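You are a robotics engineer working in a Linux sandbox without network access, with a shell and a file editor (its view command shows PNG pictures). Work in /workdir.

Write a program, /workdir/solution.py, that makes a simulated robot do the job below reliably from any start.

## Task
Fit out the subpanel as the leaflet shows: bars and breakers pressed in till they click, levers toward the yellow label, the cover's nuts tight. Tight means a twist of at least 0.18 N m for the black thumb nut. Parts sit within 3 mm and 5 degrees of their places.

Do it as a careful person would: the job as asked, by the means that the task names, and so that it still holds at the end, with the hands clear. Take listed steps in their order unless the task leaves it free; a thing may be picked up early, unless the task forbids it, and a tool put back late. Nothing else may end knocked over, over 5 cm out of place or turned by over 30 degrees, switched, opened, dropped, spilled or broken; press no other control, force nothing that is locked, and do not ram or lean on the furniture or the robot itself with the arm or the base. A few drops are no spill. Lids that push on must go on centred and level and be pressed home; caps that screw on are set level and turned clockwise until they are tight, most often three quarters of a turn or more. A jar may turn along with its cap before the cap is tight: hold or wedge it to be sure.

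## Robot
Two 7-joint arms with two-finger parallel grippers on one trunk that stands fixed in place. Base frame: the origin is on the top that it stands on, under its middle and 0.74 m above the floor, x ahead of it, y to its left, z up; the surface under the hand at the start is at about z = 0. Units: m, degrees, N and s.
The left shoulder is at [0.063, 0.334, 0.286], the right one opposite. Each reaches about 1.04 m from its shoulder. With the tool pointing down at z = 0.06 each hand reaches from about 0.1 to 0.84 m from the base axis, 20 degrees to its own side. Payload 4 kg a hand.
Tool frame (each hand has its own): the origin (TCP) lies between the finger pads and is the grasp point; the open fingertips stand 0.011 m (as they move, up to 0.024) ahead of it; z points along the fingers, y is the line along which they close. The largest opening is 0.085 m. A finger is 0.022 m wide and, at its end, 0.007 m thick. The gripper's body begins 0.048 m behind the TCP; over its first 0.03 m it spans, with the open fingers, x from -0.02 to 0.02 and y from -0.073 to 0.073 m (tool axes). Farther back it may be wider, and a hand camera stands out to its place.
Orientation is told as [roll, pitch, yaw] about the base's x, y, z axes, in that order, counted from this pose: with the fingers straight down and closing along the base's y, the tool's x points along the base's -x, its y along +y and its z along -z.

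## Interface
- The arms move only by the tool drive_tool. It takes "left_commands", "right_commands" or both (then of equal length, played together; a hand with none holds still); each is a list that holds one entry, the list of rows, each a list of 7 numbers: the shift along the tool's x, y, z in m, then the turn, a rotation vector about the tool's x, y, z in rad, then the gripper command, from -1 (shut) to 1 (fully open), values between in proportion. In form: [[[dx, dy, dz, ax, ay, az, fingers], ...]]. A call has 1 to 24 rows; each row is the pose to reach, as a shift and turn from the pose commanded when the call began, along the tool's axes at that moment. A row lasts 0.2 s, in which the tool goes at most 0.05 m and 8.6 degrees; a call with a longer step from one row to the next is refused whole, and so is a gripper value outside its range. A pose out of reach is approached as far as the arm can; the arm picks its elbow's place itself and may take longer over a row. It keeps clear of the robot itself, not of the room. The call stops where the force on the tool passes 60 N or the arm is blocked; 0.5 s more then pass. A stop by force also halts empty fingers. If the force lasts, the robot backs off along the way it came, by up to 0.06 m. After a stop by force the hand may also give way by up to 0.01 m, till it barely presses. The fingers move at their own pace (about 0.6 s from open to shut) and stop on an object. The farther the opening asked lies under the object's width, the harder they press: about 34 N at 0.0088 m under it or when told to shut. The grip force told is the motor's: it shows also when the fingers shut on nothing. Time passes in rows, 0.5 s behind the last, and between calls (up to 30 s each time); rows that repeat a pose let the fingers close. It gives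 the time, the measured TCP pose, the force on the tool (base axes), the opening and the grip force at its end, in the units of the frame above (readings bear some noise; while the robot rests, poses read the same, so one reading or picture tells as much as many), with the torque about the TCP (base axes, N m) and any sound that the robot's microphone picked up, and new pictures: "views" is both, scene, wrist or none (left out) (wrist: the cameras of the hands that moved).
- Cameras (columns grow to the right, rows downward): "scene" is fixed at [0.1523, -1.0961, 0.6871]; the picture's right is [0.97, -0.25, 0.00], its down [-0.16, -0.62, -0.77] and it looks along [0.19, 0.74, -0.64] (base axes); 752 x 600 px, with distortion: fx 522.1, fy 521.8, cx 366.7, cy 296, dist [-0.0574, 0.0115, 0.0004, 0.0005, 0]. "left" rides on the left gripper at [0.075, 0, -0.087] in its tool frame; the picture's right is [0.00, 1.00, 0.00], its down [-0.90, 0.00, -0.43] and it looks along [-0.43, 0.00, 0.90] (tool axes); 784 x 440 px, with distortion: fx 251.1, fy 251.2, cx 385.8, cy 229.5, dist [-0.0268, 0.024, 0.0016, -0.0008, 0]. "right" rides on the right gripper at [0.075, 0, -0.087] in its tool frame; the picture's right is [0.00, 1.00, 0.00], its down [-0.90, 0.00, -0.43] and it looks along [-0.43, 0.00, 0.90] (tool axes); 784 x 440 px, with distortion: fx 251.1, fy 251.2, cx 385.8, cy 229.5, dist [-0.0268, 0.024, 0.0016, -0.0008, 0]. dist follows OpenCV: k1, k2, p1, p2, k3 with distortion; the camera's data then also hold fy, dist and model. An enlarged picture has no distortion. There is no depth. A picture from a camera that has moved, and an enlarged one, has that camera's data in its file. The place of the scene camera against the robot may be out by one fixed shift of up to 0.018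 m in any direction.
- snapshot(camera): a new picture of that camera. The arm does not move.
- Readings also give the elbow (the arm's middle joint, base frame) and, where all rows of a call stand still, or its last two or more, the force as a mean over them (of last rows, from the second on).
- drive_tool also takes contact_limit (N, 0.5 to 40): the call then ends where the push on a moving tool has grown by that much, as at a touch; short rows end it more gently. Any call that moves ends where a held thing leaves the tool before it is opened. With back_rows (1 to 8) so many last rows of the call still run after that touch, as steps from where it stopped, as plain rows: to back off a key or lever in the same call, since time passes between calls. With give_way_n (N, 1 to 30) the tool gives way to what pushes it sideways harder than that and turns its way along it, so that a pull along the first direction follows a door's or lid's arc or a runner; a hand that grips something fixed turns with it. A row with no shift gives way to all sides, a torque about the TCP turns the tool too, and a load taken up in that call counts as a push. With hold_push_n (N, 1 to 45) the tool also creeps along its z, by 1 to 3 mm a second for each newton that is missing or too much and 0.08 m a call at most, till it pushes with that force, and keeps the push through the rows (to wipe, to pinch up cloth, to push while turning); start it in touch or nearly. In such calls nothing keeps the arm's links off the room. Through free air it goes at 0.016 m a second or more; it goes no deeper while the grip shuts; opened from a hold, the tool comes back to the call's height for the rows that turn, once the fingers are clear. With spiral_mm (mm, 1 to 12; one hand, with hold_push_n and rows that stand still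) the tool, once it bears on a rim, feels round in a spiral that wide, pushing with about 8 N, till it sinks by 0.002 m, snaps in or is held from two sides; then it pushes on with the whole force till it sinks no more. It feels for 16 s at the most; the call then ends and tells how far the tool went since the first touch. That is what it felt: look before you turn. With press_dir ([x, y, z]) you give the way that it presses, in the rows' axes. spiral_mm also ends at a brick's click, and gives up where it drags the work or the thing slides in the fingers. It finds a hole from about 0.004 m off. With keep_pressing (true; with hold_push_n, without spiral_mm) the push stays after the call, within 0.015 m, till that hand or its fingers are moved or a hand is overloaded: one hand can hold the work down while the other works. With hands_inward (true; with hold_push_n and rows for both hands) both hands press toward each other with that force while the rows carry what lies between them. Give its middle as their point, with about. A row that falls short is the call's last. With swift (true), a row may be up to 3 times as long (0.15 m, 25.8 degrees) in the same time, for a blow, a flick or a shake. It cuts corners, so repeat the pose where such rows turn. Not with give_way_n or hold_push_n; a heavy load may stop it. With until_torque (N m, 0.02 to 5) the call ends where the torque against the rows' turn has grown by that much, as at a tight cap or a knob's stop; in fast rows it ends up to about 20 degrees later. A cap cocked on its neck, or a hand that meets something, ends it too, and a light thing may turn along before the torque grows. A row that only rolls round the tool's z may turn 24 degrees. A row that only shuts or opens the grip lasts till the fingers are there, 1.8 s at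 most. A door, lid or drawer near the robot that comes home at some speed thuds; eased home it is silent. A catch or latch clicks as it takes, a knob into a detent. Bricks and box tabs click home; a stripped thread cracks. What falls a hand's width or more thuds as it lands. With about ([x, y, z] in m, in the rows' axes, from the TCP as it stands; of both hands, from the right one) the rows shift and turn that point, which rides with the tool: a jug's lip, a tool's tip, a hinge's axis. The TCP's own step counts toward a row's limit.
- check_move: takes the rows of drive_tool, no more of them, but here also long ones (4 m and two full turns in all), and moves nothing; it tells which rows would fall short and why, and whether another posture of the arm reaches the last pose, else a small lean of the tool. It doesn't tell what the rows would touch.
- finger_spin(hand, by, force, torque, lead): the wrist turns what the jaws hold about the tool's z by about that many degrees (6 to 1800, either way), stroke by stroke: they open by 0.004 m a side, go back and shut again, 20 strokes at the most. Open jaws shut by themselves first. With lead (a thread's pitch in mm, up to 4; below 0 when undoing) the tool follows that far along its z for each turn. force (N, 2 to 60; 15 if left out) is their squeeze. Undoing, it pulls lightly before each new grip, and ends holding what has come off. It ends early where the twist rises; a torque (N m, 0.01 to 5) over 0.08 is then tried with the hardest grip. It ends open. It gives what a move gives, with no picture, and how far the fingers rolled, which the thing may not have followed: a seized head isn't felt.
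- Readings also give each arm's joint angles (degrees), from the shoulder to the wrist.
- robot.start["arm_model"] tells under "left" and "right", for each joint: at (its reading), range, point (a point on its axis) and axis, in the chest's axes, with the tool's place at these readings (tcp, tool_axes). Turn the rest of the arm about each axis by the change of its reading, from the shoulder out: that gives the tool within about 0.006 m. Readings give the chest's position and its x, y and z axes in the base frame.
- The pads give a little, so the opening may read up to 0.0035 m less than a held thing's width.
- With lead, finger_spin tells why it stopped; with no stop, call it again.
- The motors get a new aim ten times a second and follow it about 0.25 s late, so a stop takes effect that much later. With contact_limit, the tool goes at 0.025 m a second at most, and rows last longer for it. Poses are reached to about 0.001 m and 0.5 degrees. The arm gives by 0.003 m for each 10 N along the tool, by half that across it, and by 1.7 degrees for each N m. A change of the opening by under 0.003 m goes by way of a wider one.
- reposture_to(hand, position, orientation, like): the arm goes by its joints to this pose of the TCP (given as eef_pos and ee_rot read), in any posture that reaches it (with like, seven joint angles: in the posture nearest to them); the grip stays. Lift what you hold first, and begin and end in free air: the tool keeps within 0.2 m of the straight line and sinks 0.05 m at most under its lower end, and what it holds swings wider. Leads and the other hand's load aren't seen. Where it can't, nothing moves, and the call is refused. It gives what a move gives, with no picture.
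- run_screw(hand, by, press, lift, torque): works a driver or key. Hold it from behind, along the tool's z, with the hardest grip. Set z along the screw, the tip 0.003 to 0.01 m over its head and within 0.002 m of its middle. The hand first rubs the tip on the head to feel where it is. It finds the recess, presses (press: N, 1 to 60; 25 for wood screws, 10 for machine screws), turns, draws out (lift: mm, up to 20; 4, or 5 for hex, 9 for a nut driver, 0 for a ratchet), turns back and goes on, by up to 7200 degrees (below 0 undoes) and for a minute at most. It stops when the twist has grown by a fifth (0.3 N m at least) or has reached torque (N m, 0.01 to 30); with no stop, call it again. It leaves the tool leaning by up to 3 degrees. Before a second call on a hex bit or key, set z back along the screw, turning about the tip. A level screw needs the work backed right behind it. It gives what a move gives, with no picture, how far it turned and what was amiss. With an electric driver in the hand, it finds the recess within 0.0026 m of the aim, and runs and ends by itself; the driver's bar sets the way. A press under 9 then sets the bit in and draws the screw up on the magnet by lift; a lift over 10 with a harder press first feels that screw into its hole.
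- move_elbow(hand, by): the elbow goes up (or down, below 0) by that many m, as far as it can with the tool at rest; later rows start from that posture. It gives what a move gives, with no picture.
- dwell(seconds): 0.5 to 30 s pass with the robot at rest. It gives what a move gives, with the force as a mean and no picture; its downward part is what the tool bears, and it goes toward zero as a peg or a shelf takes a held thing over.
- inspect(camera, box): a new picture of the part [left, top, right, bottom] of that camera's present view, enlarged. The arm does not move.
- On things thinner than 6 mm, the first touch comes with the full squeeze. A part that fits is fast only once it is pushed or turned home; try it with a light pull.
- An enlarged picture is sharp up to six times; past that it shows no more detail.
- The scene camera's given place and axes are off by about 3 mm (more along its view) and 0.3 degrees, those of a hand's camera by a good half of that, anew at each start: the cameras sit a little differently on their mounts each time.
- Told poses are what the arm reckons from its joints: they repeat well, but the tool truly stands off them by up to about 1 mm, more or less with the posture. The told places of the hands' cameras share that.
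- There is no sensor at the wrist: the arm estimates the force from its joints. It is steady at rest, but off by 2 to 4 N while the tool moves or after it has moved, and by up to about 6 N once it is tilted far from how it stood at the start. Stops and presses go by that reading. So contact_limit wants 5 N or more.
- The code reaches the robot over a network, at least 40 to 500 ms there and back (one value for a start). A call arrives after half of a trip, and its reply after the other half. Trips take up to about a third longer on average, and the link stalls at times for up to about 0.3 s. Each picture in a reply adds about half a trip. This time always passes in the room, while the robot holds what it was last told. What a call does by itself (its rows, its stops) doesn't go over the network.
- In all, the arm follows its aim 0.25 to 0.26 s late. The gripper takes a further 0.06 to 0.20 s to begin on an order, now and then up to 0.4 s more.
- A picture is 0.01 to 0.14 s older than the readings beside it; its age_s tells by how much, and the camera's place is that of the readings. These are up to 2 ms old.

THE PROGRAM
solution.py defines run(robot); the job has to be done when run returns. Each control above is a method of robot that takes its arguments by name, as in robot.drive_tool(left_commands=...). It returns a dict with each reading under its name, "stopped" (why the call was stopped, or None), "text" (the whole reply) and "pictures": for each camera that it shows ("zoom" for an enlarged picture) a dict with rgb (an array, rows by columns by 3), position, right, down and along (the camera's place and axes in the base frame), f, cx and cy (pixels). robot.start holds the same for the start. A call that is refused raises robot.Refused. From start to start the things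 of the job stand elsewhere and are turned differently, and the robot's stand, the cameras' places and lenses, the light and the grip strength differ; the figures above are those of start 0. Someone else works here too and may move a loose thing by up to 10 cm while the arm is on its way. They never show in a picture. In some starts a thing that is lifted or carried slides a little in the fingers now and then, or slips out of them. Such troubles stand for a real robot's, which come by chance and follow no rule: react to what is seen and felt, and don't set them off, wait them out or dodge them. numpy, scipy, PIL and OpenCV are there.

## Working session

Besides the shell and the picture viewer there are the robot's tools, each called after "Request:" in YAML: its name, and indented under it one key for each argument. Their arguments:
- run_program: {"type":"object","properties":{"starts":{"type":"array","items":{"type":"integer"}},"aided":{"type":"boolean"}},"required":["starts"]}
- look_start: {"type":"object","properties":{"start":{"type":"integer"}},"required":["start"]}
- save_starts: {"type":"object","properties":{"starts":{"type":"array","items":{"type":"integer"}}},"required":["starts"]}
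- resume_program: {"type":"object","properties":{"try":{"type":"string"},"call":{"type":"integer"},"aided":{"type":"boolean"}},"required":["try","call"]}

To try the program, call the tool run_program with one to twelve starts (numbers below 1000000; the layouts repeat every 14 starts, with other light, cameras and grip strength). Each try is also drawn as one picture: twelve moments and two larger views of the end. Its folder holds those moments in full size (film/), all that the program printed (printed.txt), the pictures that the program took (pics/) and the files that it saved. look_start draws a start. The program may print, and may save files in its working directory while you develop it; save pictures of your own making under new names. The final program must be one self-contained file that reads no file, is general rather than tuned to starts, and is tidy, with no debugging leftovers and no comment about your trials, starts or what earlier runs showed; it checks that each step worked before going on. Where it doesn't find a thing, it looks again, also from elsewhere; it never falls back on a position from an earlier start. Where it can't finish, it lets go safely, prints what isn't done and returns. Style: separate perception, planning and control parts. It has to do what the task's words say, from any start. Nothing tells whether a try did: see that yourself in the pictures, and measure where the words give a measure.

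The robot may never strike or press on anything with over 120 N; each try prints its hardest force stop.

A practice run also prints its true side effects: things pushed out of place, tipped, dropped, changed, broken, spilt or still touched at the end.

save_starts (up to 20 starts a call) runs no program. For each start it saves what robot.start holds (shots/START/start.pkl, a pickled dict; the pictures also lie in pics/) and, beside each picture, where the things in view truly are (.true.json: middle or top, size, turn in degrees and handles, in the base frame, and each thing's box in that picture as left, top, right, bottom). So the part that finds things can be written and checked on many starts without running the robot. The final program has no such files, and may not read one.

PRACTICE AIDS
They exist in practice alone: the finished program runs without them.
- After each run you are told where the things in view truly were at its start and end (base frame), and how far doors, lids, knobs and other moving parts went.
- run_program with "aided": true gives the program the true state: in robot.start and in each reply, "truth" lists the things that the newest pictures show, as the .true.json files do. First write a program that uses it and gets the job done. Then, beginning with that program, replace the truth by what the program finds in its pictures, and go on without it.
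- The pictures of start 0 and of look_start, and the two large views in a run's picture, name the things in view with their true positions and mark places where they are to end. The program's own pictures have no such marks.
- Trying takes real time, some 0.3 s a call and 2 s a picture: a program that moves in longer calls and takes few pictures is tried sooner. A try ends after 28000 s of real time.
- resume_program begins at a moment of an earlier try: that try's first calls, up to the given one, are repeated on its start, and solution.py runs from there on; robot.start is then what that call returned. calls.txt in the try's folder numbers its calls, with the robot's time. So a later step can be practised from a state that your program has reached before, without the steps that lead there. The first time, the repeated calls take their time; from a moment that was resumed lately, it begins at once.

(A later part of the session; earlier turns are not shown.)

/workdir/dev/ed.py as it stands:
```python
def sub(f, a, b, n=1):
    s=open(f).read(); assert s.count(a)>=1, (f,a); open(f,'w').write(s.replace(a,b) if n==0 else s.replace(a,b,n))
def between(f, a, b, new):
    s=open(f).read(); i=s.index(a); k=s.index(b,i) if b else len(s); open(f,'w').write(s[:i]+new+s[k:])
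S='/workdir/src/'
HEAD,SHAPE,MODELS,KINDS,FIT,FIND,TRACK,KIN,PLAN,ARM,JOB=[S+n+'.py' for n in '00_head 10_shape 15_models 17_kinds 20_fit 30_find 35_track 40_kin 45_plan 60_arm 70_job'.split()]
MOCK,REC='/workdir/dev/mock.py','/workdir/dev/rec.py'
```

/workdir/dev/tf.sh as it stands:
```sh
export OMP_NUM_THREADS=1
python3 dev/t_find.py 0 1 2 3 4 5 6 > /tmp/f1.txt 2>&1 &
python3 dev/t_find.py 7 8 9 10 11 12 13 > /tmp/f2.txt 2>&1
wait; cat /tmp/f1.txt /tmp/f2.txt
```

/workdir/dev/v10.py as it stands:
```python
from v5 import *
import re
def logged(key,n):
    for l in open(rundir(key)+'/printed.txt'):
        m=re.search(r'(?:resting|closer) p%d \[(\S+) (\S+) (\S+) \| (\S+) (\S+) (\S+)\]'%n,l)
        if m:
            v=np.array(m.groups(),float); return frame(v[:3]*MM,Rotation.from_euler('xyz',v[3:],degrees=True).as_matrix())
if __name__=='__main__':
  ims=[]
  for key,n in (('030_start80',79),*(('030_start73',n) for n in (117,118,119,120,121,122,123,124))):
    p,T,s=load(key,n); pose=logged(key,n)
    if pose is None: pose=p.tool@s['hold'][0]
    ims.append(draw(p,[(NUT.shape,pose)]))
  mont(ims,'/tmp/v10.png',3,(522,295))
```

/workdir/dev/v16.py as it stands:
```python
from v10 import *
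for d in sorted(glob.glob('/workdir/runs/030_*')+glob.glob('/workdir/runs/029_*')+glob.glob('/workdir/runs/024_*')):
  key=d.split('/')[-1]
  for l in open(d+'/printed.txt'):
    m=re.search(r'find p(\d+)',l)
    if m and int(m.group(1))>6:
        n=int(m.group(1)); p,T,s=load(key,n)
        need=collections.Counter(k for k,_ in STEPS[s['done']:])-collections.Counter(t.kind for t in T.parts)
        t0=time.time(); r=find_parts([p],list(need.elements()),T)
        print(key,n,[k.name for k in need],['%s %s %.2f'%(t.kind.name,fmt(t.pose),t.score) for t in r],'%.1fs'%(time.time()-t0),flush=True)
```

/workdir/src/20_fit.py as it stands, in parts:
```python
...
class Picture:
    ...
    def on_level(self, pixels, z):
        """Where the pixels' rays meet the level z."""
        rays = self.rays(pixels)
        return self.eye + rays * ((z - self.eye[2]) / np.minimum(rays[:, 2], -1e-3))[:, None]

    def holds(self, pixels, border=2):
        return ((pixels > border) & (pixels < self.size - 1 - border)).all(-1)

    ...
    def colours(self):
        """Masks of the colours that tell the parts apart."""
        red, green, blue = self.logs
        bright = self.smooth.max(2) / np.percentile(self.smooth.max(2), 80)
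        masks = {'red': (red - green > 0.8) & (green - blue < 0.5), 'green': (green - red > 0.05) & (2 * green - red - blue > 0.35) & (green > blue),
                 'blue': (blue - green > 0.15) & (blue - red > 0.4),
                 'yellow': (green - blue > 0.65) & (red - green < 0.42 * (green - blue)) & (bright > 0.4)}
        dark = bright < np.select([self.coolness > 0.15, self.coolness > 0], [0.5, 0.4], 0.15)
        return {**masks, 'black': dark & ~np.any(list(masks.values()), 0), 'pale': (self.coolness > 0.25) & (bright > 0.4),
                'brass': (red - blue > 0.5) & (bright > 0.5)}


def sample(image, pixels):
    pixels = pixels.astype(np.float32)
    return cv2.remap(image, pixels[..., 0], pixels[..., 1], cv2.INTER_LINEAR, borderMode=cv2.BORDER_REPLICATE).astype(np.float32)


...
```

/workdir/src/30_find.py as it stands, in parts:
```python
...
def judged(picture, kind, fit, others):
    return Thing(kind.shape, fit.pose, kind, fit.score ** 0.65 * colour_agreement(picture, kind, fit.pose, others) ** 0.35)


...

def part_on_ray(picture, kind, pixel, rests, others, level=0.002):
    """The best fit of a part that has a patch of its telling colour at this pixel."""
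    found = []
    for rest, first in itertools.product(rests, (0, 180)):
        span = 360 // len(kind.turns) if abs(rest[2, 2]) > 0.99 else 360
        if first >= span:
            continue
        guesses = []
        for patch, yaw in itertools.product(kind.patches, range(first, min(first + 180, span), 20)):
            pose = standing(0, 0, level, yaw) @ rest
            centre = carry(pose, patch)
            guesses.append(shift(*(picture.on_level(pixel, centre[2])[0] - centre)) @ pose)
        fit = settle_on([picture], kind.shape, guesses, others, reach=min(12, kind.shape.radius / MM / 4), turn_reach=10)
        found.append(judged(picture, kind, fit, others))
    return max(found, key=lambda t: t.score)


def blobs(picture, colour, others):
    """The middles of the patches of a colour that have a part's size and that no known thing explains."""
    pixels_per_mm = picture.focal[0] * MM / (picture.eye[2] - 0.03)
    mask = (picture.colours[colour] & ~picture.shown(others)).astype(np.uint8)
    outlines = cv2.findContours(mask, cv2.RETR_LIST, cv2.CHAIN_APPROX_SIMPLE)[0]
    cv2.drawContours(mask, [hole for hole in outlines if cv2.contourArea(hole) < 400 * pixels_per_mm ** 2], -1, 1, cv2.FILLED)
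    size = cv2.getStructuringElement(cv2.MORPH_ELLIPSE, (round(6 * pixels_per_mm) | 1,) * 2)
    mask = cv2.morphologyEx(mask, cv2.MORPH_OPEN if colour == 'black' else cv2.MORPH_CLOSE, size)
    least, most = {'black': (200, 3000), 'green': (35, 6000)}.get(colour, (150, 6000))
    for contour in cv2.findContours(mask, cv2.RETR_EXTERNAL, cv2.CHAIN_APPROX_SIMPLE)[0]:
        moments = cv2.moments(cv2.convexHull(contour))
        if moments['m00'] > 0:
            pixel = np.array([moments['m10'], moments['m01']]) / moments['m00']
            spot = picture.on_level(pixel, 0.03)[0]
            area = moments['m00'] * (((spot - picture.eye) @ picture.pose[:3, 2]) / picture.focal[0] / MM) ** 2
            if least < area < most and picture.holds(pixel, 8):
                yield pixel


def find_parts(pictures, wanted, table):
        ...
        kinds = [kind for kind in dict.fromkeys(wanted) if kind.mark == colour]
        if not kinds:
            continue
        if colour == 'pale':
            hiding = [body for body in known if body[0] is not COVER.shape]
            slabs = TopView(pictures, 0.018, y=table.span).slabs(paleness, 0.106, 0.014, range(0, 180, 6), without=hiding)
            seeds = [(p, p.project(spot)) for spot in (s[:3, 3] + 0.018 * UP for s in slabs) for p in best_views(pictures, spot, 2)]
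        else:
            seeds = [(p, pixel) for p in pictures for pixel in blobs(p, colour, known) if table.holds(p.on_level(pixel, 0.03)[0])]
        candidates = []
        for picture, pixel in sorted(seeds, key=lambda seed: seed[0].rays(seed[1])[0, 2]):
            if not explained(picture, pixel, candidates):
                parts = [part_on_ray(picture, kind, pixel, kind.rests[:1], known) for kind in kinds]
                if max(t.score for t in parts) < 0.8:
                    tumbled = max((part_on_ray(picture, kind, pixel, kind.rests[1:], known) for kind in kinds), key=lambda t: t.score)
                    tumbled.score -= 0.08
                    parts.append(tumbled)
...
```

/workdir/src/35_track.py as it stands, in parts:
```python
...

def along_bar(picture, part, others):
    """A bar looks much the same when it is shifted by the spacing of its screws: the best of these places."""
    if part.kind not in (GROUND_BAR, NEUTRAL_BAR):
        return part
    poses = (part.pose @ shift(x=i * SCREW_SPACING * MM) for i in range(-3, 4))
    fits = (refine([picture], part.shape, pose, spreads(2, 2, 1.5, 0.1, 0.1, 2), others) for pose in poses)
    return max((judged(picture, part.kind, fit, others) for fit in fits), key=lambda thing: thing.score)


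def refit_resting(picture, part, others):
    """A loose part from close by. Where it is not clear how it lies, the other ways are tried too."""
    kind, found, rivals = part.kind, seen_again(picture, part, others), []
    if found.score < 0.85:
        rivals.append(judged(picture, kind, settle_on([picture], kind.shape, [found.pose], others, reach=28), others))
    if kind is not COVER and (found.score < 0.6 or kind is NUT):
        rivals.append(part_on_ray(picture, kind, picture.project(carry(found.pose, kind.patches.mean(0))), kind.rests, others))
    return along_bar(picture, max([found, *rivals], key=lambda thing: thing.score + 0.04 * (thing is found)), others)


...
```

View /tmp/v10.png

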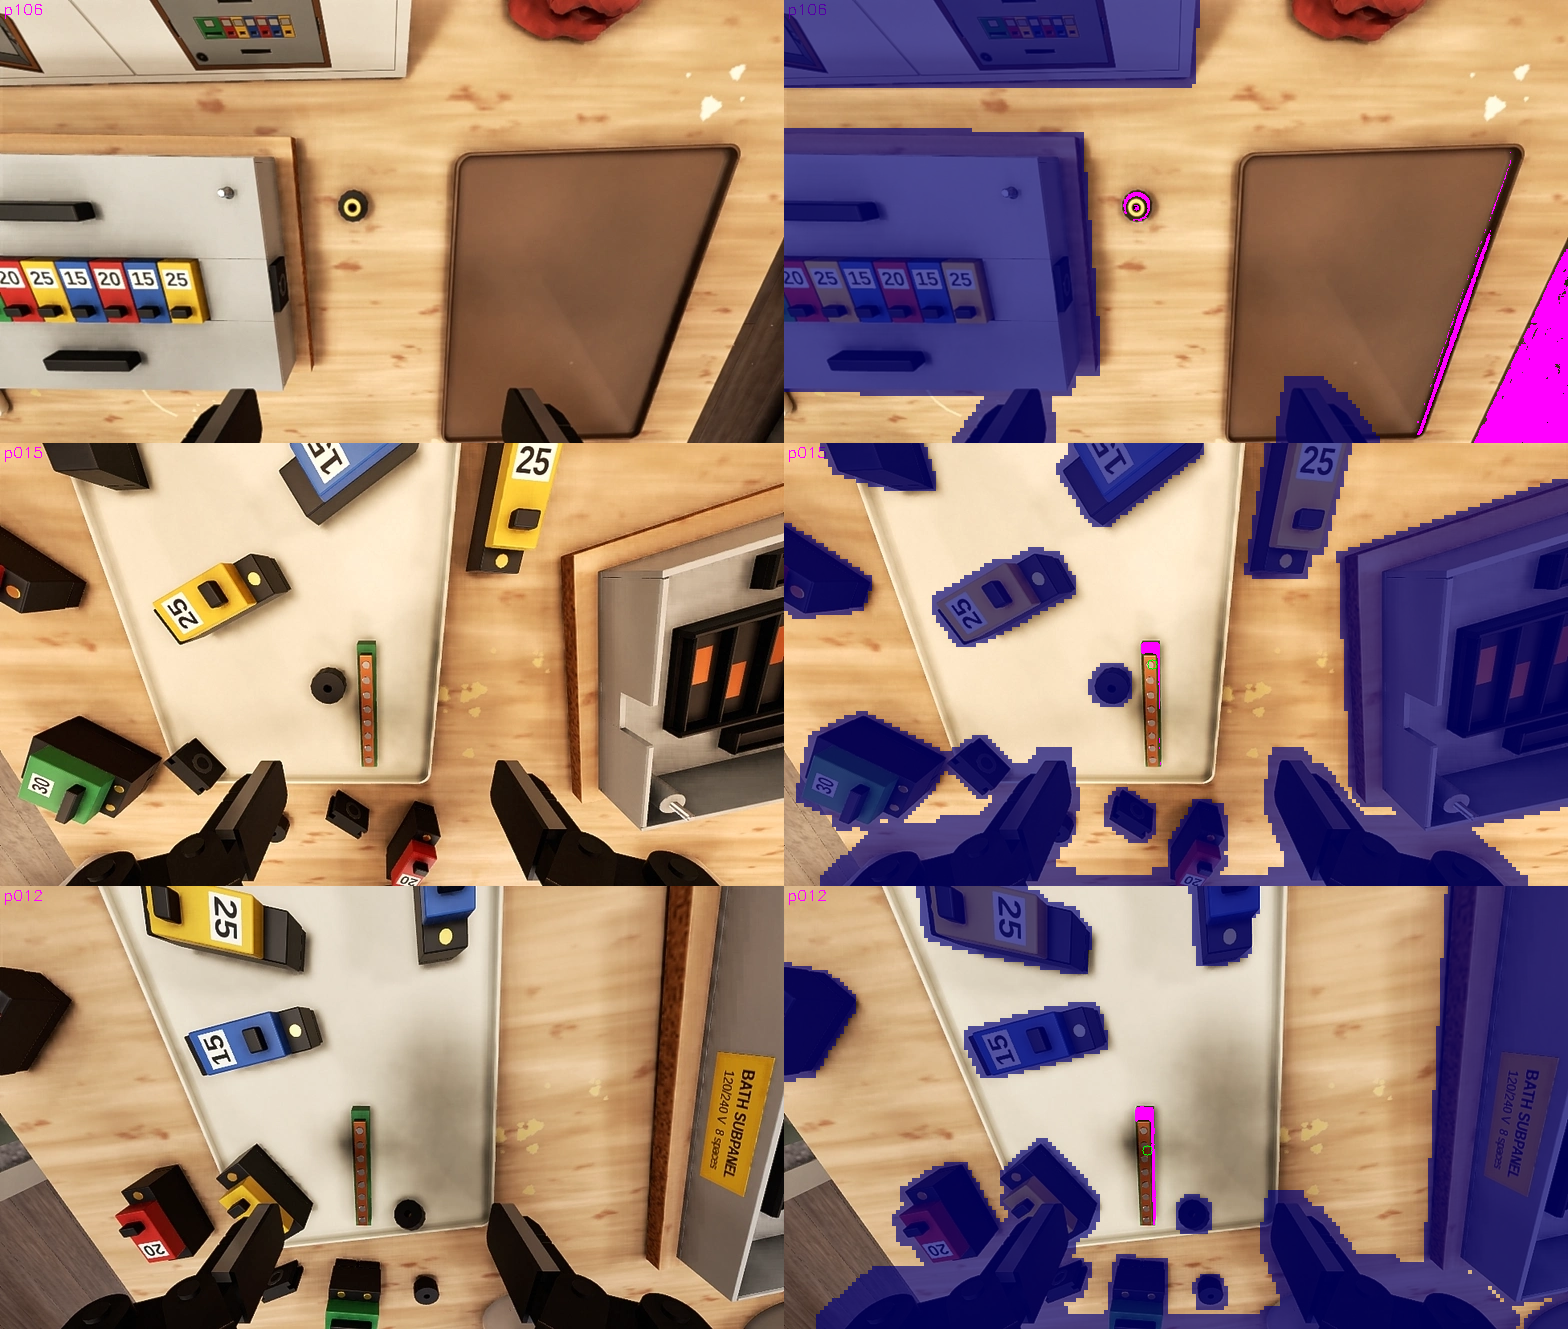

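```bash
cd /workdir/dev; python3 - <<'E'
from ed import *
s=open(TRACK).read(); i=s.index("def along_bar"); k=s.index("def refit_resting"); fn=s[i:k]; open(TRACK,'w').write(s[:i]+s[k:])
sub(FIND,"def part_on_ray",fn+"def part_on_ray")
sub(FIND,"        found.append(judged(picture, kind, fit, others))\n","        found.append(along_bar(picture, judged(picture, kind, fit, others), others))\n")
between(FIT,"        dark = bright <","\n\ndef sample",'''        plain = ~np.any(list(masks.values()), 0)
        return {**masks, 'black': plain & (bright < np.select([self.coolness > 0.15, self.coolness > 0], [0.5, 0.4], 0.15)),
                'dim': plain & (bright < 0.4), 'pale': (self.coolness > 0.25) & (bright > 0.4),
                'brass': (red - blue > 0.5) & (bright > 0.5)}
''')
sub(FIND,"cv2.MORPH_OPEN if colour == 'black' else","cv2.MORPH_OPEN if colour in ('black', 'dim') else")
sub(FIND,"{'black': (200, 3000), 'green'","{'black': (200, 3000), 'dim': (400, 900), 'green'")
sub(FIND,"            seeds = [(p, pixel) for p in pictures for pixel in blobs(p, colour, known) if table.holds(p.on_level(pixel, 0.03)[0])]",
"""            shades = itertools.product(pictures, ('black', 'dim') if colour == 'black' else (colour,))
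            seeds = [(p, pixel) for p, shade in shades for pixel in blobs(p, shade, known) if table.holds(p.on_level(pixel, 0.03)[0])]""")
E
sed -i 's/+glob.glob(.\/workdir\/runs\/024_\*.)//' v16.py
OMP_NUM_THREADS=1 python3 -W ignore v16.py; cd ..;  bash dev/tf.sh 2>&1 | grep -v housing
```

```text
029_start77 12 ['green bar'] ['green bar [292.3 484.8 2.8 | -0.02 0.00 -8.22] 0.83'] 0.9s
029_start78 50 ['blue breaker'] ['blue breaker [368.2 554.7 14.1 | -160.83 89.98 136.82] 0.89'] 1.7s
029_start78 51 ['blue breaker'] ['blue breaker [367.5 554.2 14.6 | 150.76 89.98 88.88] 0.89'] 1.6s
029_start78 52 ['blue breaker'] ['blue breaker [368.8 554.0 14.5 | -172.63 89.99 125.03] 0.86'] 1.5s
029_start78 53 ['blue breaker'] ['blue breaker [367.7 554.0 13.7 | 178.07 89.98 115.82] 0.86'] 1.8s
029_start78 54 ['blue breaker'] ['blue breaker [368.0 554.3 13.9 | 172.05 89.99 109.74] 0.88'] 1.8s
029_start78 55 ['blue breaker'] ['blue breaker [367.9 554.9 14.0 | -144.80 89.98 153.15] 0.87'] 1.6s
029_start78 56 ['blue breaker'] [] 0.1s
029_start78 57 ['blue breaker'] [] 0.2s
029_start78 58 ['blue breaker'] ['blue breaker [368.5 556.6 13.7 | -136.65 89.98 161.12] 0.86'] 1.5s
030_start73 37 ['blue breaker'] ['blue breaker [349.9 574.6 14.3 | -170.70 89.99 27.18] 0.90'] 1.7s
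030_start73 38 ['blue breaker'] ['blue breaker [350.1 574.3 14.1 | -166.84 89.99 31.01] 0.86'] 1.5s
030_start73 39 ['blue breaker'] ['blue breaker [350.7 574.5 15.4 | 155.07 89.99 -6.71] 0.87'] 1.5s
030_start73 40 ['blue breaker'] ['blue breaker [349.3 574.4 13.2 | 172.60 89.99 10.50] 0.89'] 1.8s
030_start73 52 ['red breaker'] ['red breaker [156.9 82.4 14.3 | 171.50 89.99 83.80] 0.74'] 1.5s
030_start73 53 ['red breaker'] ['red breaker [156.6 82.8 13.5 | 168.27 89.99 80.84] 0.85'] 1.6s
030_start73 54 ['red breaker'] ['red breaker [157.4 83.2 13.7 | -169.96 89.98 102.18] 0.86'] 1.5s
030_start73 106 ['thumb nut'] ['thumb nut [401.0 0.1 22.6 | 180.00 -0.00 -165.40] 0.79'] 0.5s
030_start73 107 ['thumb nut'] ['thumb nut [400.5 0.2 22.6 | -180.00 0.00 -165.40] 0.72'] 0.6s
030_start73 108 ['thumb nut'] [] 0.5s
030_start73 109 ['thumb nut'] ['thumb nut [401.5 -0.4 22.4 | 180.00 -0.00 174.60] 0.72'] 0.9s
030_start73 110 ['thumb nut'] [] 0.7s
030_start73 111 ['thumb nut'] ['thumb nut [398.9 -0.9 22.7 | 180.00 0.00 -165.40] 0.74'] 1.2s
030_start84 15 ['green bar'] ['green bar [295.4 28.1 3.3 | -0.02 -0.01 0.40] 0.73'] 4.7s
030_start86 17 ['white bar'] ['white bar [504.1 -70.0 0.5 | 0.00 -0.00 159.47] 0.83'] 15.8s
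    [-0.87  0.38] grt0.96 grt0.87 cor1.00 grr0.89 rer0.84 yer0.89 blr0.91 rer0.81 blr0.90 yer0.90 whr0.87 grr0.89 tht0.92 tht0.94 30.1s
    [-0.46  0.78] grt0.94 grt0.90 cor0.99 grr0.88 rer0.84 yer0.94 blr0.90 rer0.89 blr0.85 yer0.93 whr0.81 grr0.83 tht0.92 tht0.95 47.6s
    [-0.47  0.78] grt0.95 grt0.96 cor0.99 grr0.95 rer0.89 yer0.88 blr0.90 rer0.86 blr0.93 yer0.92 whr0.69 grr0.89 tht0.94 tht0.81 47.9s
    [-0.41  0.84] grt0.96 grt0.96 cor0.99 grr0.93 rer0.94 yer0.91 blr0.94 rer0.84 blr0.92 yer0.89 whr0.78 grr0.85 tht0.95 tht0.92 48.7s
    [-0.81  0.43] grt0.97 grt0.98 cor1.00 grr0.85 rer0.91 yer0.88 blr0.93 rer0.92 blr0.95 yer0.93 whr0.94 grr0.94 tht0.94 tht0.88 34.2s
    [-0.41  0.84] grt0.94 cor0.99 grr0.95 rer0.91 yer0.95 blr0.94 rer0.90 blr0.96 yer0.89 whr0.69 grr0.92 tht0.95 tht0.91 EXTRA grommet [0.092 0.25  0.016] 0.93 54.4s
    [-0.46  0.78] grt0.96 grt0.93 cor1.00 grr0.92 rer0.92 yer0.85 blr0.88 rer0.91 blr0.94 yer0.79 whr0.79 grr0.80 tht0.89 tht0.91 43.9s
    [-0.47  0.78] grt0.96 grt0.95 cor0.99 grr0.89 rer0.79 yer0.90 blr0.92 rer0.86 blr0.94 yer0.95 whr0.84 grr0.86 tht0.88 (BAD dy 0 tilt 0/51 d 3.4) tht0.91 46.4s
    [-0.46  0.78] grt0.94 grt0.94 cor1.00 grr0.94 rer0.85 yer0.87 blr0.96 rer0.87 blr0.93 yer0.95 whr0.81 grr0.55 tht0.94 tht0.93 47.8s
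    [-0.47  0.78] grt0.94 grt0.96 cor1.00 grr0.86 rer0.90 yer0.94 blr0.92 rer0.89 blr0.84 yer0.81 whr0.92 grr0.66 tht0.91 tht0.90 40.7s
    [-0.87  0.38] grt0.94 grt0.93 cor0.98 grr0.95 rer0.94 yer0.84 blr0.95 rer0.92 blr0.90 yer0.89 whr0.97 grr0.70 tht0.94 tht0.90 40.2s
    [-0.47  0.78] grt0.92 grt0.88 cor0.99 grr0.86 rer0.82 yer0.92 blr0.97 rer0.83 blr0.92 yer0.83 whr0.97 grr0.82 tht0.91 tht0.90 39.6s
    [-0.46  0.78] grt0.92 grt0.90 cor1.00 grr0.96 rer0.93 yer0.90 blr0.95 rer0.84 blr0.96 yer0.92 whr0.69 grr0.88 tht0.94 tht0.93 50.8s
    [-0.58  0.66] grt0.97 grt0.96 cor0.98 grr0.94 rer0.93 yer0.81 blr0.90 rer0.81 blr0.85 yer0.81 whr0.98 grr0.83 tht0.94 tht0.86 45.8s
```

```bash
cd /workdir; ls; wc -l src/*; ls runs | tail -20
```

```text
dev
pics
runs
shots
solution.py
src
start0
   100 src/00_head.py
   112 src/10_shape.py
   111 src/15_models.py
   108 src/17_kinds.py
   229 src/20_fit.py
   270 src/30_find.py
    82 src/35_track.py
    72 src/40_kin.py
   375 src/45_plan.py
   149 src/60_arm.py
   446 src/70_job.py
  2054 total
028_start56
028_start60
029_start71
029_start72
029_start74
029_start75
029_start76
029_start77
029_start78
030_start73
030_start79
030_start80
030_start81
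030_start82
030_start83
030_start84
030_start86
mocka
mockb
mockc
```

```bash
cd /workdir; cat src/00_head.py src/10_shape.py src/15_models.py src/17_kinds.py
```

```text
"""Fit out the subpanel: bars, breakers, grommets, cover and thumb nuts, in the leaflet's order.

The file has five parts: geometry and the models of the things, perception, planning, control, and the job itself.
Poses are 4 x 4 matrices in the base frame, lengths are in metres (the models' tables are in millimetres).
"""
import collections
import contextlib
import functools
import itertools
import math
import re

import cv2
import numpy as np
from scipy.spatial.distance import cdist
from scipy.spatial.transform import Rotation

MM = 0.001
UP = np.array([0.0, 0.0, 1.0])
TOOL_DOWN = np.diag([-1.0, 1.0, -1.0])


class Trouble(Exception):
    """A step did not work out."""


# ======================================================================================================================
# Geometry
# ======================================================================================================================

def frame(position=(0, 0, 0), axes=None):
    pose = np.eye(4)
    pose[:3, 3] = position
    if axes is not None:
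        pose[:3, :3] = axes
    return pose


def shift(x=0.0, y=0.0, z=0.0):
    return frame((x, y, z))


def rotation(vector):
    return cv2.Rodrigues(np.asarray(vector, float))[0]


def rotation_vector(axes):
    return Rotation.from_matrix(axes).as_rotvec()


def turn(axis, degrees):
    return frame(axes=rotation(np.eye(3)['xyz'.index(axis)] * math.radians(degrees)))


def standing(x, y, z, yaw):
    return shift(x, y, z) @ turn('z', yaw)


def inverse(pose):
    axes = pose[:3, :3].T
    return frame(-axes @ pose[:3, 3], axes)


def carry(pose, points):
    return np.asarray(points) @ pose[:3, :3].T + pose[:3, 3]


def nudged(pose, twist, pivot):
    """The pose moved by (x, y, z) and turned by a rotation vector, both in the pivot's frame."""
    return pivot @ frame(twist[:3], rotation(twist[3:])) @ inverse(pivot) @ pose


def pointing_down(x, y, z, yaw):
    return standing(x, y, z, yaw) @ frame(axes=TOOL_DOWN)


def yaw_of(pose):
    return math.degrees(math.atan2(pose[1, 0], pose[0, 0]))


def tilt_of(pose):
    return math.degrees(math.acos(np.clip(pose[2, 2], -1, 1)))


def distance(a, b):
    return float(np.linalg.norm(a[:3, 3] - b[:3, 3]))


def angle_between(a, b):
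    return math.degrees(np.linalg.norm(rotation_vector(a[:3, :3].T @ b[:3, :3])))


def unit(vectors):
    return vectors / np.maximum(np.linalg.norm(vectors, axis=-1, keepdims=True), 1e-12)


def blend(a, b, share):
    spin = rotation_vector(a[:3, :3].T @ b[:3, :3])
    return frame(a[:3, 3] + share * (b[:3, 3] - a[:3, 3]), a[:3, :3] @ rotation(share * spin))


# ======================================================================================================================
# Models of the things
# ======================================================================================================================

COLOURS = {
    'table': (215, 160, 100), 'hand': (30, 27, 24), 'black': (40, 38, 35), 'grey': (125, 118, 108),
    'rim': (195, 182, 168), 'plate': (210, 198, 185), 'board': (190, 120, 60), 'copper': (245, 150, 65),
    'red': (195, 35, 28), 'yellow': (235, 180, 35), 'blue': (45, 90, 180), 'green': (50, 145, 55),
    'white': (238, 230, 212), 'steel': (205, 195, 182), 'brass': (215, 165, 45), 'pale': (205, 208, 215), 'shade': (132, 128, 122)}
MATERIALS = list(COLOURS)
PALETTE = np.array(list(COLOURS.values()), float)
TABLE, HAND = MATERIALS.index('table'), MATERIALS.index('hand')


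def box(material, x, y, z):
    """A box; each side is a (from, to) pair or a width about the middle, in millimetres."""
    spans = [sorted(s) if np.ndim(s) else (-s / 2, s / 2) for s in (x, y, z)]
    return MATERIALS.index(material), False, np.array(spans, float).T * MM


def drum(material, x, y, diameter, z):
    """An upright cylinder."""
    r = diameter / 2
    return MATERIALS.index(material), True, np.array([(x - r, x + r), (y - r, y + r), z], float).T * MM


class Shape:
    """A rigid thing made of boxes and upright cylinders, with points spread along its edges."""

    def __init__(self, solids, spacing=3.0):
        self.solids, self.spacing = solids, spacing
        self.material = np.array([s[0] for s in solids])
        self.round = np.array([s[1] for s in solids])
        self.low, self.high = (np.array([s[2][i] for s in solids]) for i in (0, 1))
        self.middle = (self.low.min(0) + self.high.max(0)) / 2
        self.size = self.high.max(0) - self.low.min(0)
        self.radius = np.linalg.norm(self.size) / 2
        self.corners = self.middle + self.size * np.array(list(itertools.product((-0.5, 0.5), repeat=3)))
        self.counts = np.maximum(np.round((self.high - self.low) / (spacing * MM)), 1).astype(int)
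        points, tangents = [], []
        for low, high, is_round, count in zip(self.low, self.high, self.round, self.counts):
            if is_round:
                angle = np.linspace(0, 2 * np.pi, max(10, 3 * count[0]), endpoint=False)
                ring = np.stack([np.cos(angle), np.sin(angle), 0 * angle], 1)
                for z in (low[2], high[2]):
                    points.append(np.r_[(low + high)[:2] / 2, z] + ring * (high - low)[0] / 2)
                    tangents.append(np.cross(UP, ring))
                continue
            for axis, a, b in itertools.product(range(3), (low, high), (low, high)):
                edge = np.empty((count[axis], 3))
                edge[:, axis] = low[axis] + (high - low)[axis] * (np.arange(count[axis]) + 0.5) / count[axis]
                edge[:, (axis + 1) % 3], edge[:, (axis + 2) % 3] = a[(axis + 1) % 3], b[(axis + 2) % 3]
                if (high - low)[axis] > 1.5 * MM:
                    points.append(edge)
                    tangents.append(np.tile(np.eye(3)[axis], (count[axis], 1)))
        self.points, self.tangents = np.vstack(points), np.vstack(tangents)

    def joined(self, other, offset):
        """This shape with another one fixed to it."""
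        return Shape(self.solids + [(*solid[:2], solid[2] + offset) for solid in other.solids], self.spacing)

    def edges(self, eye):
        """Edge points and their directions, with the cylinders' outlines as seen from the eye."""
        points, tangents = [self.points], [self.tangents]
        for low, high, count in zip(self.low[self.round], self.high[self.round], self.counts[self.round]):
            centre, radius = (low + high)[:2] / 2, (high - low)[0] / 2
            away = eye[:2] - centre
            spread = math.acos(min(1.0, radius / max(np.linalg.norm(away), 1e-9)))
            z = low[2] + (high - low)[2] * (np.arange(count[2]) + 0.5) / count[2]
            for angle in math.atan2(away[1], away[0]) + np.array([-spread, spread]):
                x, y = centre + radius * np.array([math.cos(angle), math.sin(angle)])
                points.append(np.stack([x + 0 * z, y + 0 * z, z], 1))
                tangents.append(np.tile(UP, (len(z), 1)))
        return np.vstack(points), np.vstack(tangents)

    def cast(self, eye, rays):
        """For unit rays from the eye: how far each goes before it meets the shape, and the material there."""
        depth, material = np.full(len(rays), np.inf), np.full(len(rays), TABLE)
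        to_middle = self.middle - eye
        close = np.flatnonzero(np.linalg.norm(np.cross(rays, to_middle), axis=1) < self.radius)
        if not len(close):
            return depth, material
        rays = np.where(np.abs(rays[close]) < 1e-9, 1e-9, rays[close])
        enter, leave = -np.inf, np.inf
        for axis in range(3):
            a = (self.low[:, axis] - eye[axis])[None] / rays[:, axis, None]
            b = (self.high[:, axis] - eye[axis])[None] / rays[:, axis, None]
            enter, leave = np.maximum(enter, np.minimum(a, b)), np.minimum(leave, np.maximum(a, b))
        if self.round.any():
            offset = eye[:2] - (self.low + self.high)[self.round, :2] / 2
            radius = (self.high - self.low)[self.round, 0] / 2
            a, b = (rays[:, :2] ** 2).sum(1)[:, None], rays[:, :2] @ offset.T
            square = b * b - a * ((offset ** 2).sum(1) - radius ** 2)
            root = np.sqrt(np.maximum(square, 0))
            enter[:, self.round] = np.where(square > 0, np.maximum(enter[:, self.round], (-b - root) / a), np.inf)
            leave[:, self.round] = np.minimum(leave[:, self.round], (-b + root) / a)
        enter = np.where((enter < leave) & (enter > 0), enter, np.inf)
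        first = enter.argmin(1)
        depth[close] = enter[np.arange(len(rays)), first]
        material[close] = np.where(np.isfinite(depth[close]), self.material[first], TABLE)
        return depth, material

    def gap(self, points):
        """Distance from each point to the shape; below zero inside."""
        off = np.abs(points[:, None] - (self.low + self.high) / 2)
        half = (self.high - self.low) / 2
        over = off - half
        radial = np.linalg.norm(off[:, self.round, :2], axis=2) - half[self.round, 0]
        over[:, self.round, 0], over[:, self.round, 1] = radial, np.minimum(radial, 0)
        return (np.linalg.norm(np.maximum(over, 0), axis=2) + np.minimum(over.max(2), 0)).min(1)


# The housing's frame: x along the row of slots, left to right as seen from the yellow label, which is on the -y wall.
SLOT_PITCH, SCREW_SPACING, RIM_HEIGHT, STUD_TOP = 25.4, 12.1, 71.0, 87.0
STUDS = ((-134.2, -74.0), (134.2, 74.0))


def housing_shape():
    solids = [box('board', 340, 224, (0, 19.7)), box('table', 340, 224, (19.7, 20)), box('grey', 309, 193, (20, 24)),
              box('black', 211.5, 76, (24, 29.3))]
    for side, (x, y) in zip((-1, 1), STUDS):
        ends = (side * 155.1, side * 151.1)
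        for material, wall, notch in (('grey', (20, 70.7), (20, 44.1)), ('rim', (70.7, RIM_HEIGHT), (44.1, 44.4))):
            solids += [box(material, 310.2, (side * 97.1, side * 93.1), wall), box(material, ends, 31, notch),
                       box(material, ends, (15.5, 93.1), wall), box(material, ends, (-93.1, -15.5), wall)]
        solids += [drum('grey', x, y, 18.2, (24, 70.7)), drum('rim', x, y, 18.2, (70.7, RIM_HEIGHT)),
                   drum('steel', x, y, 6, (RIM_HEIGHT, STUD_TOP - 1)),
                   box('black', 211.5, (side * 38, side * 43.1), (24, 38)),
                   box('black', 117.3, (side * 55.45, side * 76.75), (24, 33.8))]
    for i in range(9):
        x = (i - 4) * SLOT_PITCH
        solids.append(box('black', (x - 0.8, x + 0.8), 76, (29.3, 36)))
    for i in range(8):
        x, y = (i - 3.5) * SLOT_PITCH, 10 * (-1) ** i
        solids.append(box('copper', (x - 7, x + 7), (y - 14.3, y + 14.3), (29.3, 29.55)))
    return Shape(solids, 5)


def cover_shape():
    solids = []
    for side in (-1, 1):
        solids.append(box('black', 69, (side * 55.5, side * 66.5), (3, 21)))
        for material, z in (('grey', (0, 2.7)), ('plate', (2.7, 3))):
            solids += [box(material, 310, (side * 26.2, side * 97), z), box(material, (side * 103.5, side * 155), 52.4, z)]
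    return Shape(solids, 4)


def breaker_shape(colour, poles=1):
    """The lever is toward -y."""
    extra = (poles - 1) * SLOT_PITCH
    solids = [box('black', 22.6 + extra, 74.6, (0, 9)), box('black', 24.5 + extra, 75, (9, 40)),
              box(colour, 24.3 + extra, 49.8, (40, 55)), box('white', 19.2, (4.5, 19.7), (55, 55.1)),
              box('black', 12.2 + extra, (-16.7, -9.7), (55, 65))]
    solids += [drum('brass', (i - (poles - 1) / 2) * SLOT_PITCH, -31.4, 7.1, (40, 40.5)) for i in range(poles)]
    return Shape(solids, 2.5)


def bar_shape(base, strip, screws, sides=None):
    solids = [drum(screws, (i - 3.5) * SCREW_SPACING, 0, 5.6, (23.2, 24)) for i in range(8)]
    for material, length, width, low, high in ((base, 110, 14, 0, 14.5), (strip, 98.3, 8.4, 14.5, 23.2)):
        if sides:
            solids.append(box(sides, length, width, (low, high - 0.1)))
        solids.append(box(material, length, width, (high - 0.1 if sides else low, high)))
    return Shape(solids, np.array([3, 0.7, 1.5]))


def grommet_shape():
    cheeks = [box('black', (side * 2.55, side * 7.6), 40.2, (0, 30)) for side in (-1, 1)]
    rings = [box('black', (side * 7.6, side * 8.3), 16, (8, 22)) for side in (-1, 1)]
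    return Shape(cheeks + rings + [box('black', 5.1, 30, (4.5, 30))], 1.5)


def nut_shape():
    return Shape([drum('black', 0, 0, 26.1, (7.5, 21)), drum('brass', 0, 0, 14, (0.05, 7.5)), drum('black', 0, 0, 6, (0, 1))], 1.5)


def leaflet_shape():
    """The card, with its origin in the middle of the lower edge and y up its slope."""
    return Shape([box('white', 420, (0, 328), (-2, 0))], 12)


def leaflet_pose(x, y, yaw):
    return standing(x, y, 0, yaw) @ turn('x', 54)


HOUSING, LEAFLET = housing_shape(), leaflet_shape()
MAST_FOOT = Shape([drum('grey', 0, 0, 104, (0, 60)), box('black', (-110, 76), 52, (0, 106))], 20)

# The gripper, in the tool's frame.
FULL_OPENING = 0.0853
CAMERA_ON_TOOL = frame((0.075, 0, -0.087), Rotation.from_matrix([[0, -0.903, -0.429], [1, 0, 0], [0, -0.429, 0.903]]).as_matrix())


def fingertip(opening):
    """How far the fingertips stand ahead of the TCP."""
    return (math.sqrt(57.5 ** 2 - (37 - (FULL_OPENING - opening) / MM / 2) ** 2) - 33) * MM


@functools.cache
def gripper_shape(opening_mm, camera=True, pad=0.0):
    """The gripper at an opening; `pad` makes it thicker all round."""
    inner, tip = opening_mm / 2, fingertip(opening_mm * MM) / MM

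    def part(width, y, z):
        return box('hand', width + 2 * pad, (min(y) - pad, max(y) + pad), (min(z) - pad, max(z) + pad))

    solids = [part(30, (-22, 22), (-60, -45)), part(30, (-40, 40), (-95, -60)), drum('hand', 0, 0, 76, (-160, -95))]
    for s in (-1, 1):
        solids += [part(22, (s * inner, s * (inner + 7)), (tip - 37.5, tip)),
                   part(16, (s * (inner + 7), s * (inner + 12.5)), (tip - 38, tip - 6)),
                   part(27, (s * inner, s * (inner + 18)), (tip - 42, tip - 37.5)),
                   part(30, (s * inner, s * (inner + 31)), (tip - 54, tip - 42))]
        for share in (0.2, 0.5, 0.8):
            y, z = inner + 7 + share * (6 - inner), tip - 45 + share * (-33 - tip)
            solids.append(part(39, (s * (y - 9), s * (y + 9)), (z - 9, z + 9)))
            y, z = inner + 25 + share * (33 - inner), tip - 50 + share * (-28 - tip)
            solids.append(part(16, (s * (y - 9), s * (y + 9)), (z - 9, z + 9)))
    if camera:
        solids += [box('hand', (63, 94), 32, (-113, -77)), box('hand', (-55, -30), 30, (-118, -77)),
                   box('hand', (30, 79), 96, (-172, -126))]
    return Shape(solids, 7)



# A grip closes along the thing's y, turned by `facing`, on faces `width` apart; the fingertips pass `centre` by `bite`.
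Grip = collections.namedtuple('Grip', 'centre facing width bite')
ALONG_X, ALONG_Y, ALONG_Z = turn('z', 90), np.eye(4), turn('x', 90)


class Kind:
    """What is known of a sort of part beforehand. Lengths are given in millimetres.

    `mark` is the colour that gives it away and `patches` are where that shows. `grips` serve for fitting it and
    `spare_grips` for moving it about. `tumbles` are the turns from upright in which it can lie, in groups: the later
    the group, the more trips it can take to right it. `turns` are those in which it fits its seat. It begins to engage
    `lead_in` over its seat, and is lowered that far `aside` of its neighbour.
    """

    def __init__(self, name, shape, mark, patches, grips, spare_grips=(), tumbles=(), turns=(0, 180), clicks=False,
                 lead_in=0, aside=0, thread=0):
        self.name, self.shape, self.mark, self.turns, self.clicks = name, shape, mark, turns, clicks
        self.patches, self.lead_in, self.aside, self.thread = np.array(patches) * MM, lead_in * MM, aside * MM, thread * MM
        self.grips, self.spare_grips = ([Grip(np.array(c) * MM, facing, w * MM, b * MM) for c, facing, w, b in group]
                                        for group in (grips, spare_grips))
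        self.rest_groups = [[self.resting(turn(*tumble)) for tumble in group] for group in ([('x', 0)], *tumbles)]
        self.rests = sum(self.rest_groups, [])

    def resting(self, pose):
        middle = carry(pose, self.shape.middle)
        return shift(-middle[0], -middle[1], -carry(pose, self.shape.points)[:, 2].min()) @ pose

    def rest_of(self, pose):
        """The rest that is most like the way a part so posed lies."""
        return max(self.rests, key=lambda rest: rest[2, :3] @ pose[2, :3] + 2 * rest[2, 2] * pose[2, 2] - rest[2, 2] ** 2)

    def better_rests(self, rest):
        return sum(itertools.takewhile(lambda group: not any(other is rest for other in group), self.rest_groups), [])

    def nearest_alike(self, pose, earlier):
        """Of the poses in which the part looks the same as in this one, the nearest to an earlier pose."""
        alike = (pose @ turn('z', degrees) for degrees in (range(360) if self.thread else self.turns))
        return min(alike, key=lambda other: angle_between(other, earlier))


def breaker_kind(colour, poles=1):
    across = 24.5 + (poles - 1) * SLOT_PITCH
    return Kind(f'{colour} breaker', breaker_shape(colour, poles), colour, [(0, -3, 50)], [((0, 0, 48), ALONG_Y, 49.8, 7)],
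                [((0, 0, 42), ALONG_X, across, 10), ((0, 0, 22), ALONG_X, across, 8), ((0, 0, 22), ALONG_Y, 75, 8)],
                [[('y', 90), ('y', -90), ('x', 90), ('x', -90)]], turns=(0,), clicks=True, lead_in=9, aside=1.5)


def bar_kind(name, patches, *materials):
    return Kind(name, bar_shape(*materials), materials[0], [(x, 0, 14) for x in patches], [((0, 0, 19), ALONG_Y, 8.4, 2.5)],
                [*(((x, 0, 9), ALONG_Y, 14, 4) for x in (0, -30, 30)), *(((x, 0, 12), ALONG_Z, 24, 3) for x in (-30, 30))],
                [[('y', 90), ('y', -90)], [('x', 90)]], clicks=True, lead_in=5)


RED, YELLOW, BLUE, DOUBLE = breaker_kind('red'), breaker_kind('yellow'), breaker_kind('blue'), breaker_kind('green', 2)
GROUND_BAR = bar_kind('green bar', (-50, 0, 50), 'green', 'copper', 'steel')
NEUTRAL_BAR = bar_kind('white bar', (0,), 'pale', 'pale', 'shade', 'shade')
GROMMET = Kind('grommet', grommet_shape(), 'black', [(0, 0, 15)], [((0, 0, 22), ALONG_X, 15, 6.5)], [((0, 0, 17), ALONG_Y, 40, 6)],
               [[('y', 90), ('x', 90), ('x', -90)], [('x', 180)]], lead_in=31)
NUT = Kind('thumb nut', nut_shape(), 'black', [(0, 0, 14)], [((0, 0, 14), turn('z', yaw), 26, 3) for yaw in range(0, 180, 15)], (),
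           [[('y', 51)], [('y', 90)], [('y', 180)]], turns=range(0, 360, 30), lead_in=13, thread=6)
COVER = Kind('cover', cover_shape(), 'plate', [(0, 0, 3)], [((0, y, 12), ALONG_Y, 11, 6) for y in (-61, 61)], lead_in=24)
THREAD_PITCH, TABLE_LEVEL, TABLE_WIDTH = 1 * MM, -0.5 * MM, 1.245

# The leaflet's steps: each part with its seat in the housing's frame (millimetres).
ROW = (RED, YELLOW, BLUE, RED, BLUE, YELLOW)
STEPS = [(GROUND_BAR, (0, -66.1, 32)), (NEUTRAL_BAR, (0, 66.1, 32)), (DOUBLE, (-3 * SLOT_PITCH, 0, 30)),
         *((kind, ((i - 1.5) * SLOT_PITCH, 0, 30)) for i, kind in enumerate(ROW)),
         (GROMMET, (-153.1, 0, 41)), (GROMMET, (153.1, 0, 41)), (COVER, (0, 0, 71.8)),
         *((NUT, (x, y, 75)) for x, y in STUDS)]


class Thing:
    """Something on the table, where it was last seen."""

    def __init__(self, shape, pose, kind=None, score=0.0):
        self.shape, self.pose, self.kind, self.score = shape, pose, kind, score

    @property
    def middle(self):
        return carry(self.pose, self.shape.middle)

    @property
    def corners(self):
        return carry(self.pose, self.shape.corners)

    @property
    def level(self):
        return carry(self.pose, self.shape.points)[:, 2].min()


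class Table:
    """All that has been seen. Until the leaflet is found, a slope across the whole table stands in for it."""

    def __init__(self):
        self.housing, self.parts, self.span, self.room = None, [], (-0.9, 0.9), np.empty((0, 3))
        self.mast = Thing(MAST_FOOT, np.eye(4))
        self.leaflet = Thing(Shape([box('white', 2000, (0, 328), (-2, 0))], 50), leaflet_pose(0.48, 0, -90))

    def holds(self, point):
        return 0.02 < point[0] < 0.64 and self.span[0] < point[1] < self.span[1]

    def things(self, without=()):
        return [t for t in (self.housing, self.leaflet, self.mast, *self.parts) if t is not None and t not in without]

    def bodies(self, without=()):
        return [(t.shape, t.pose) for t in self.things(without)]
```

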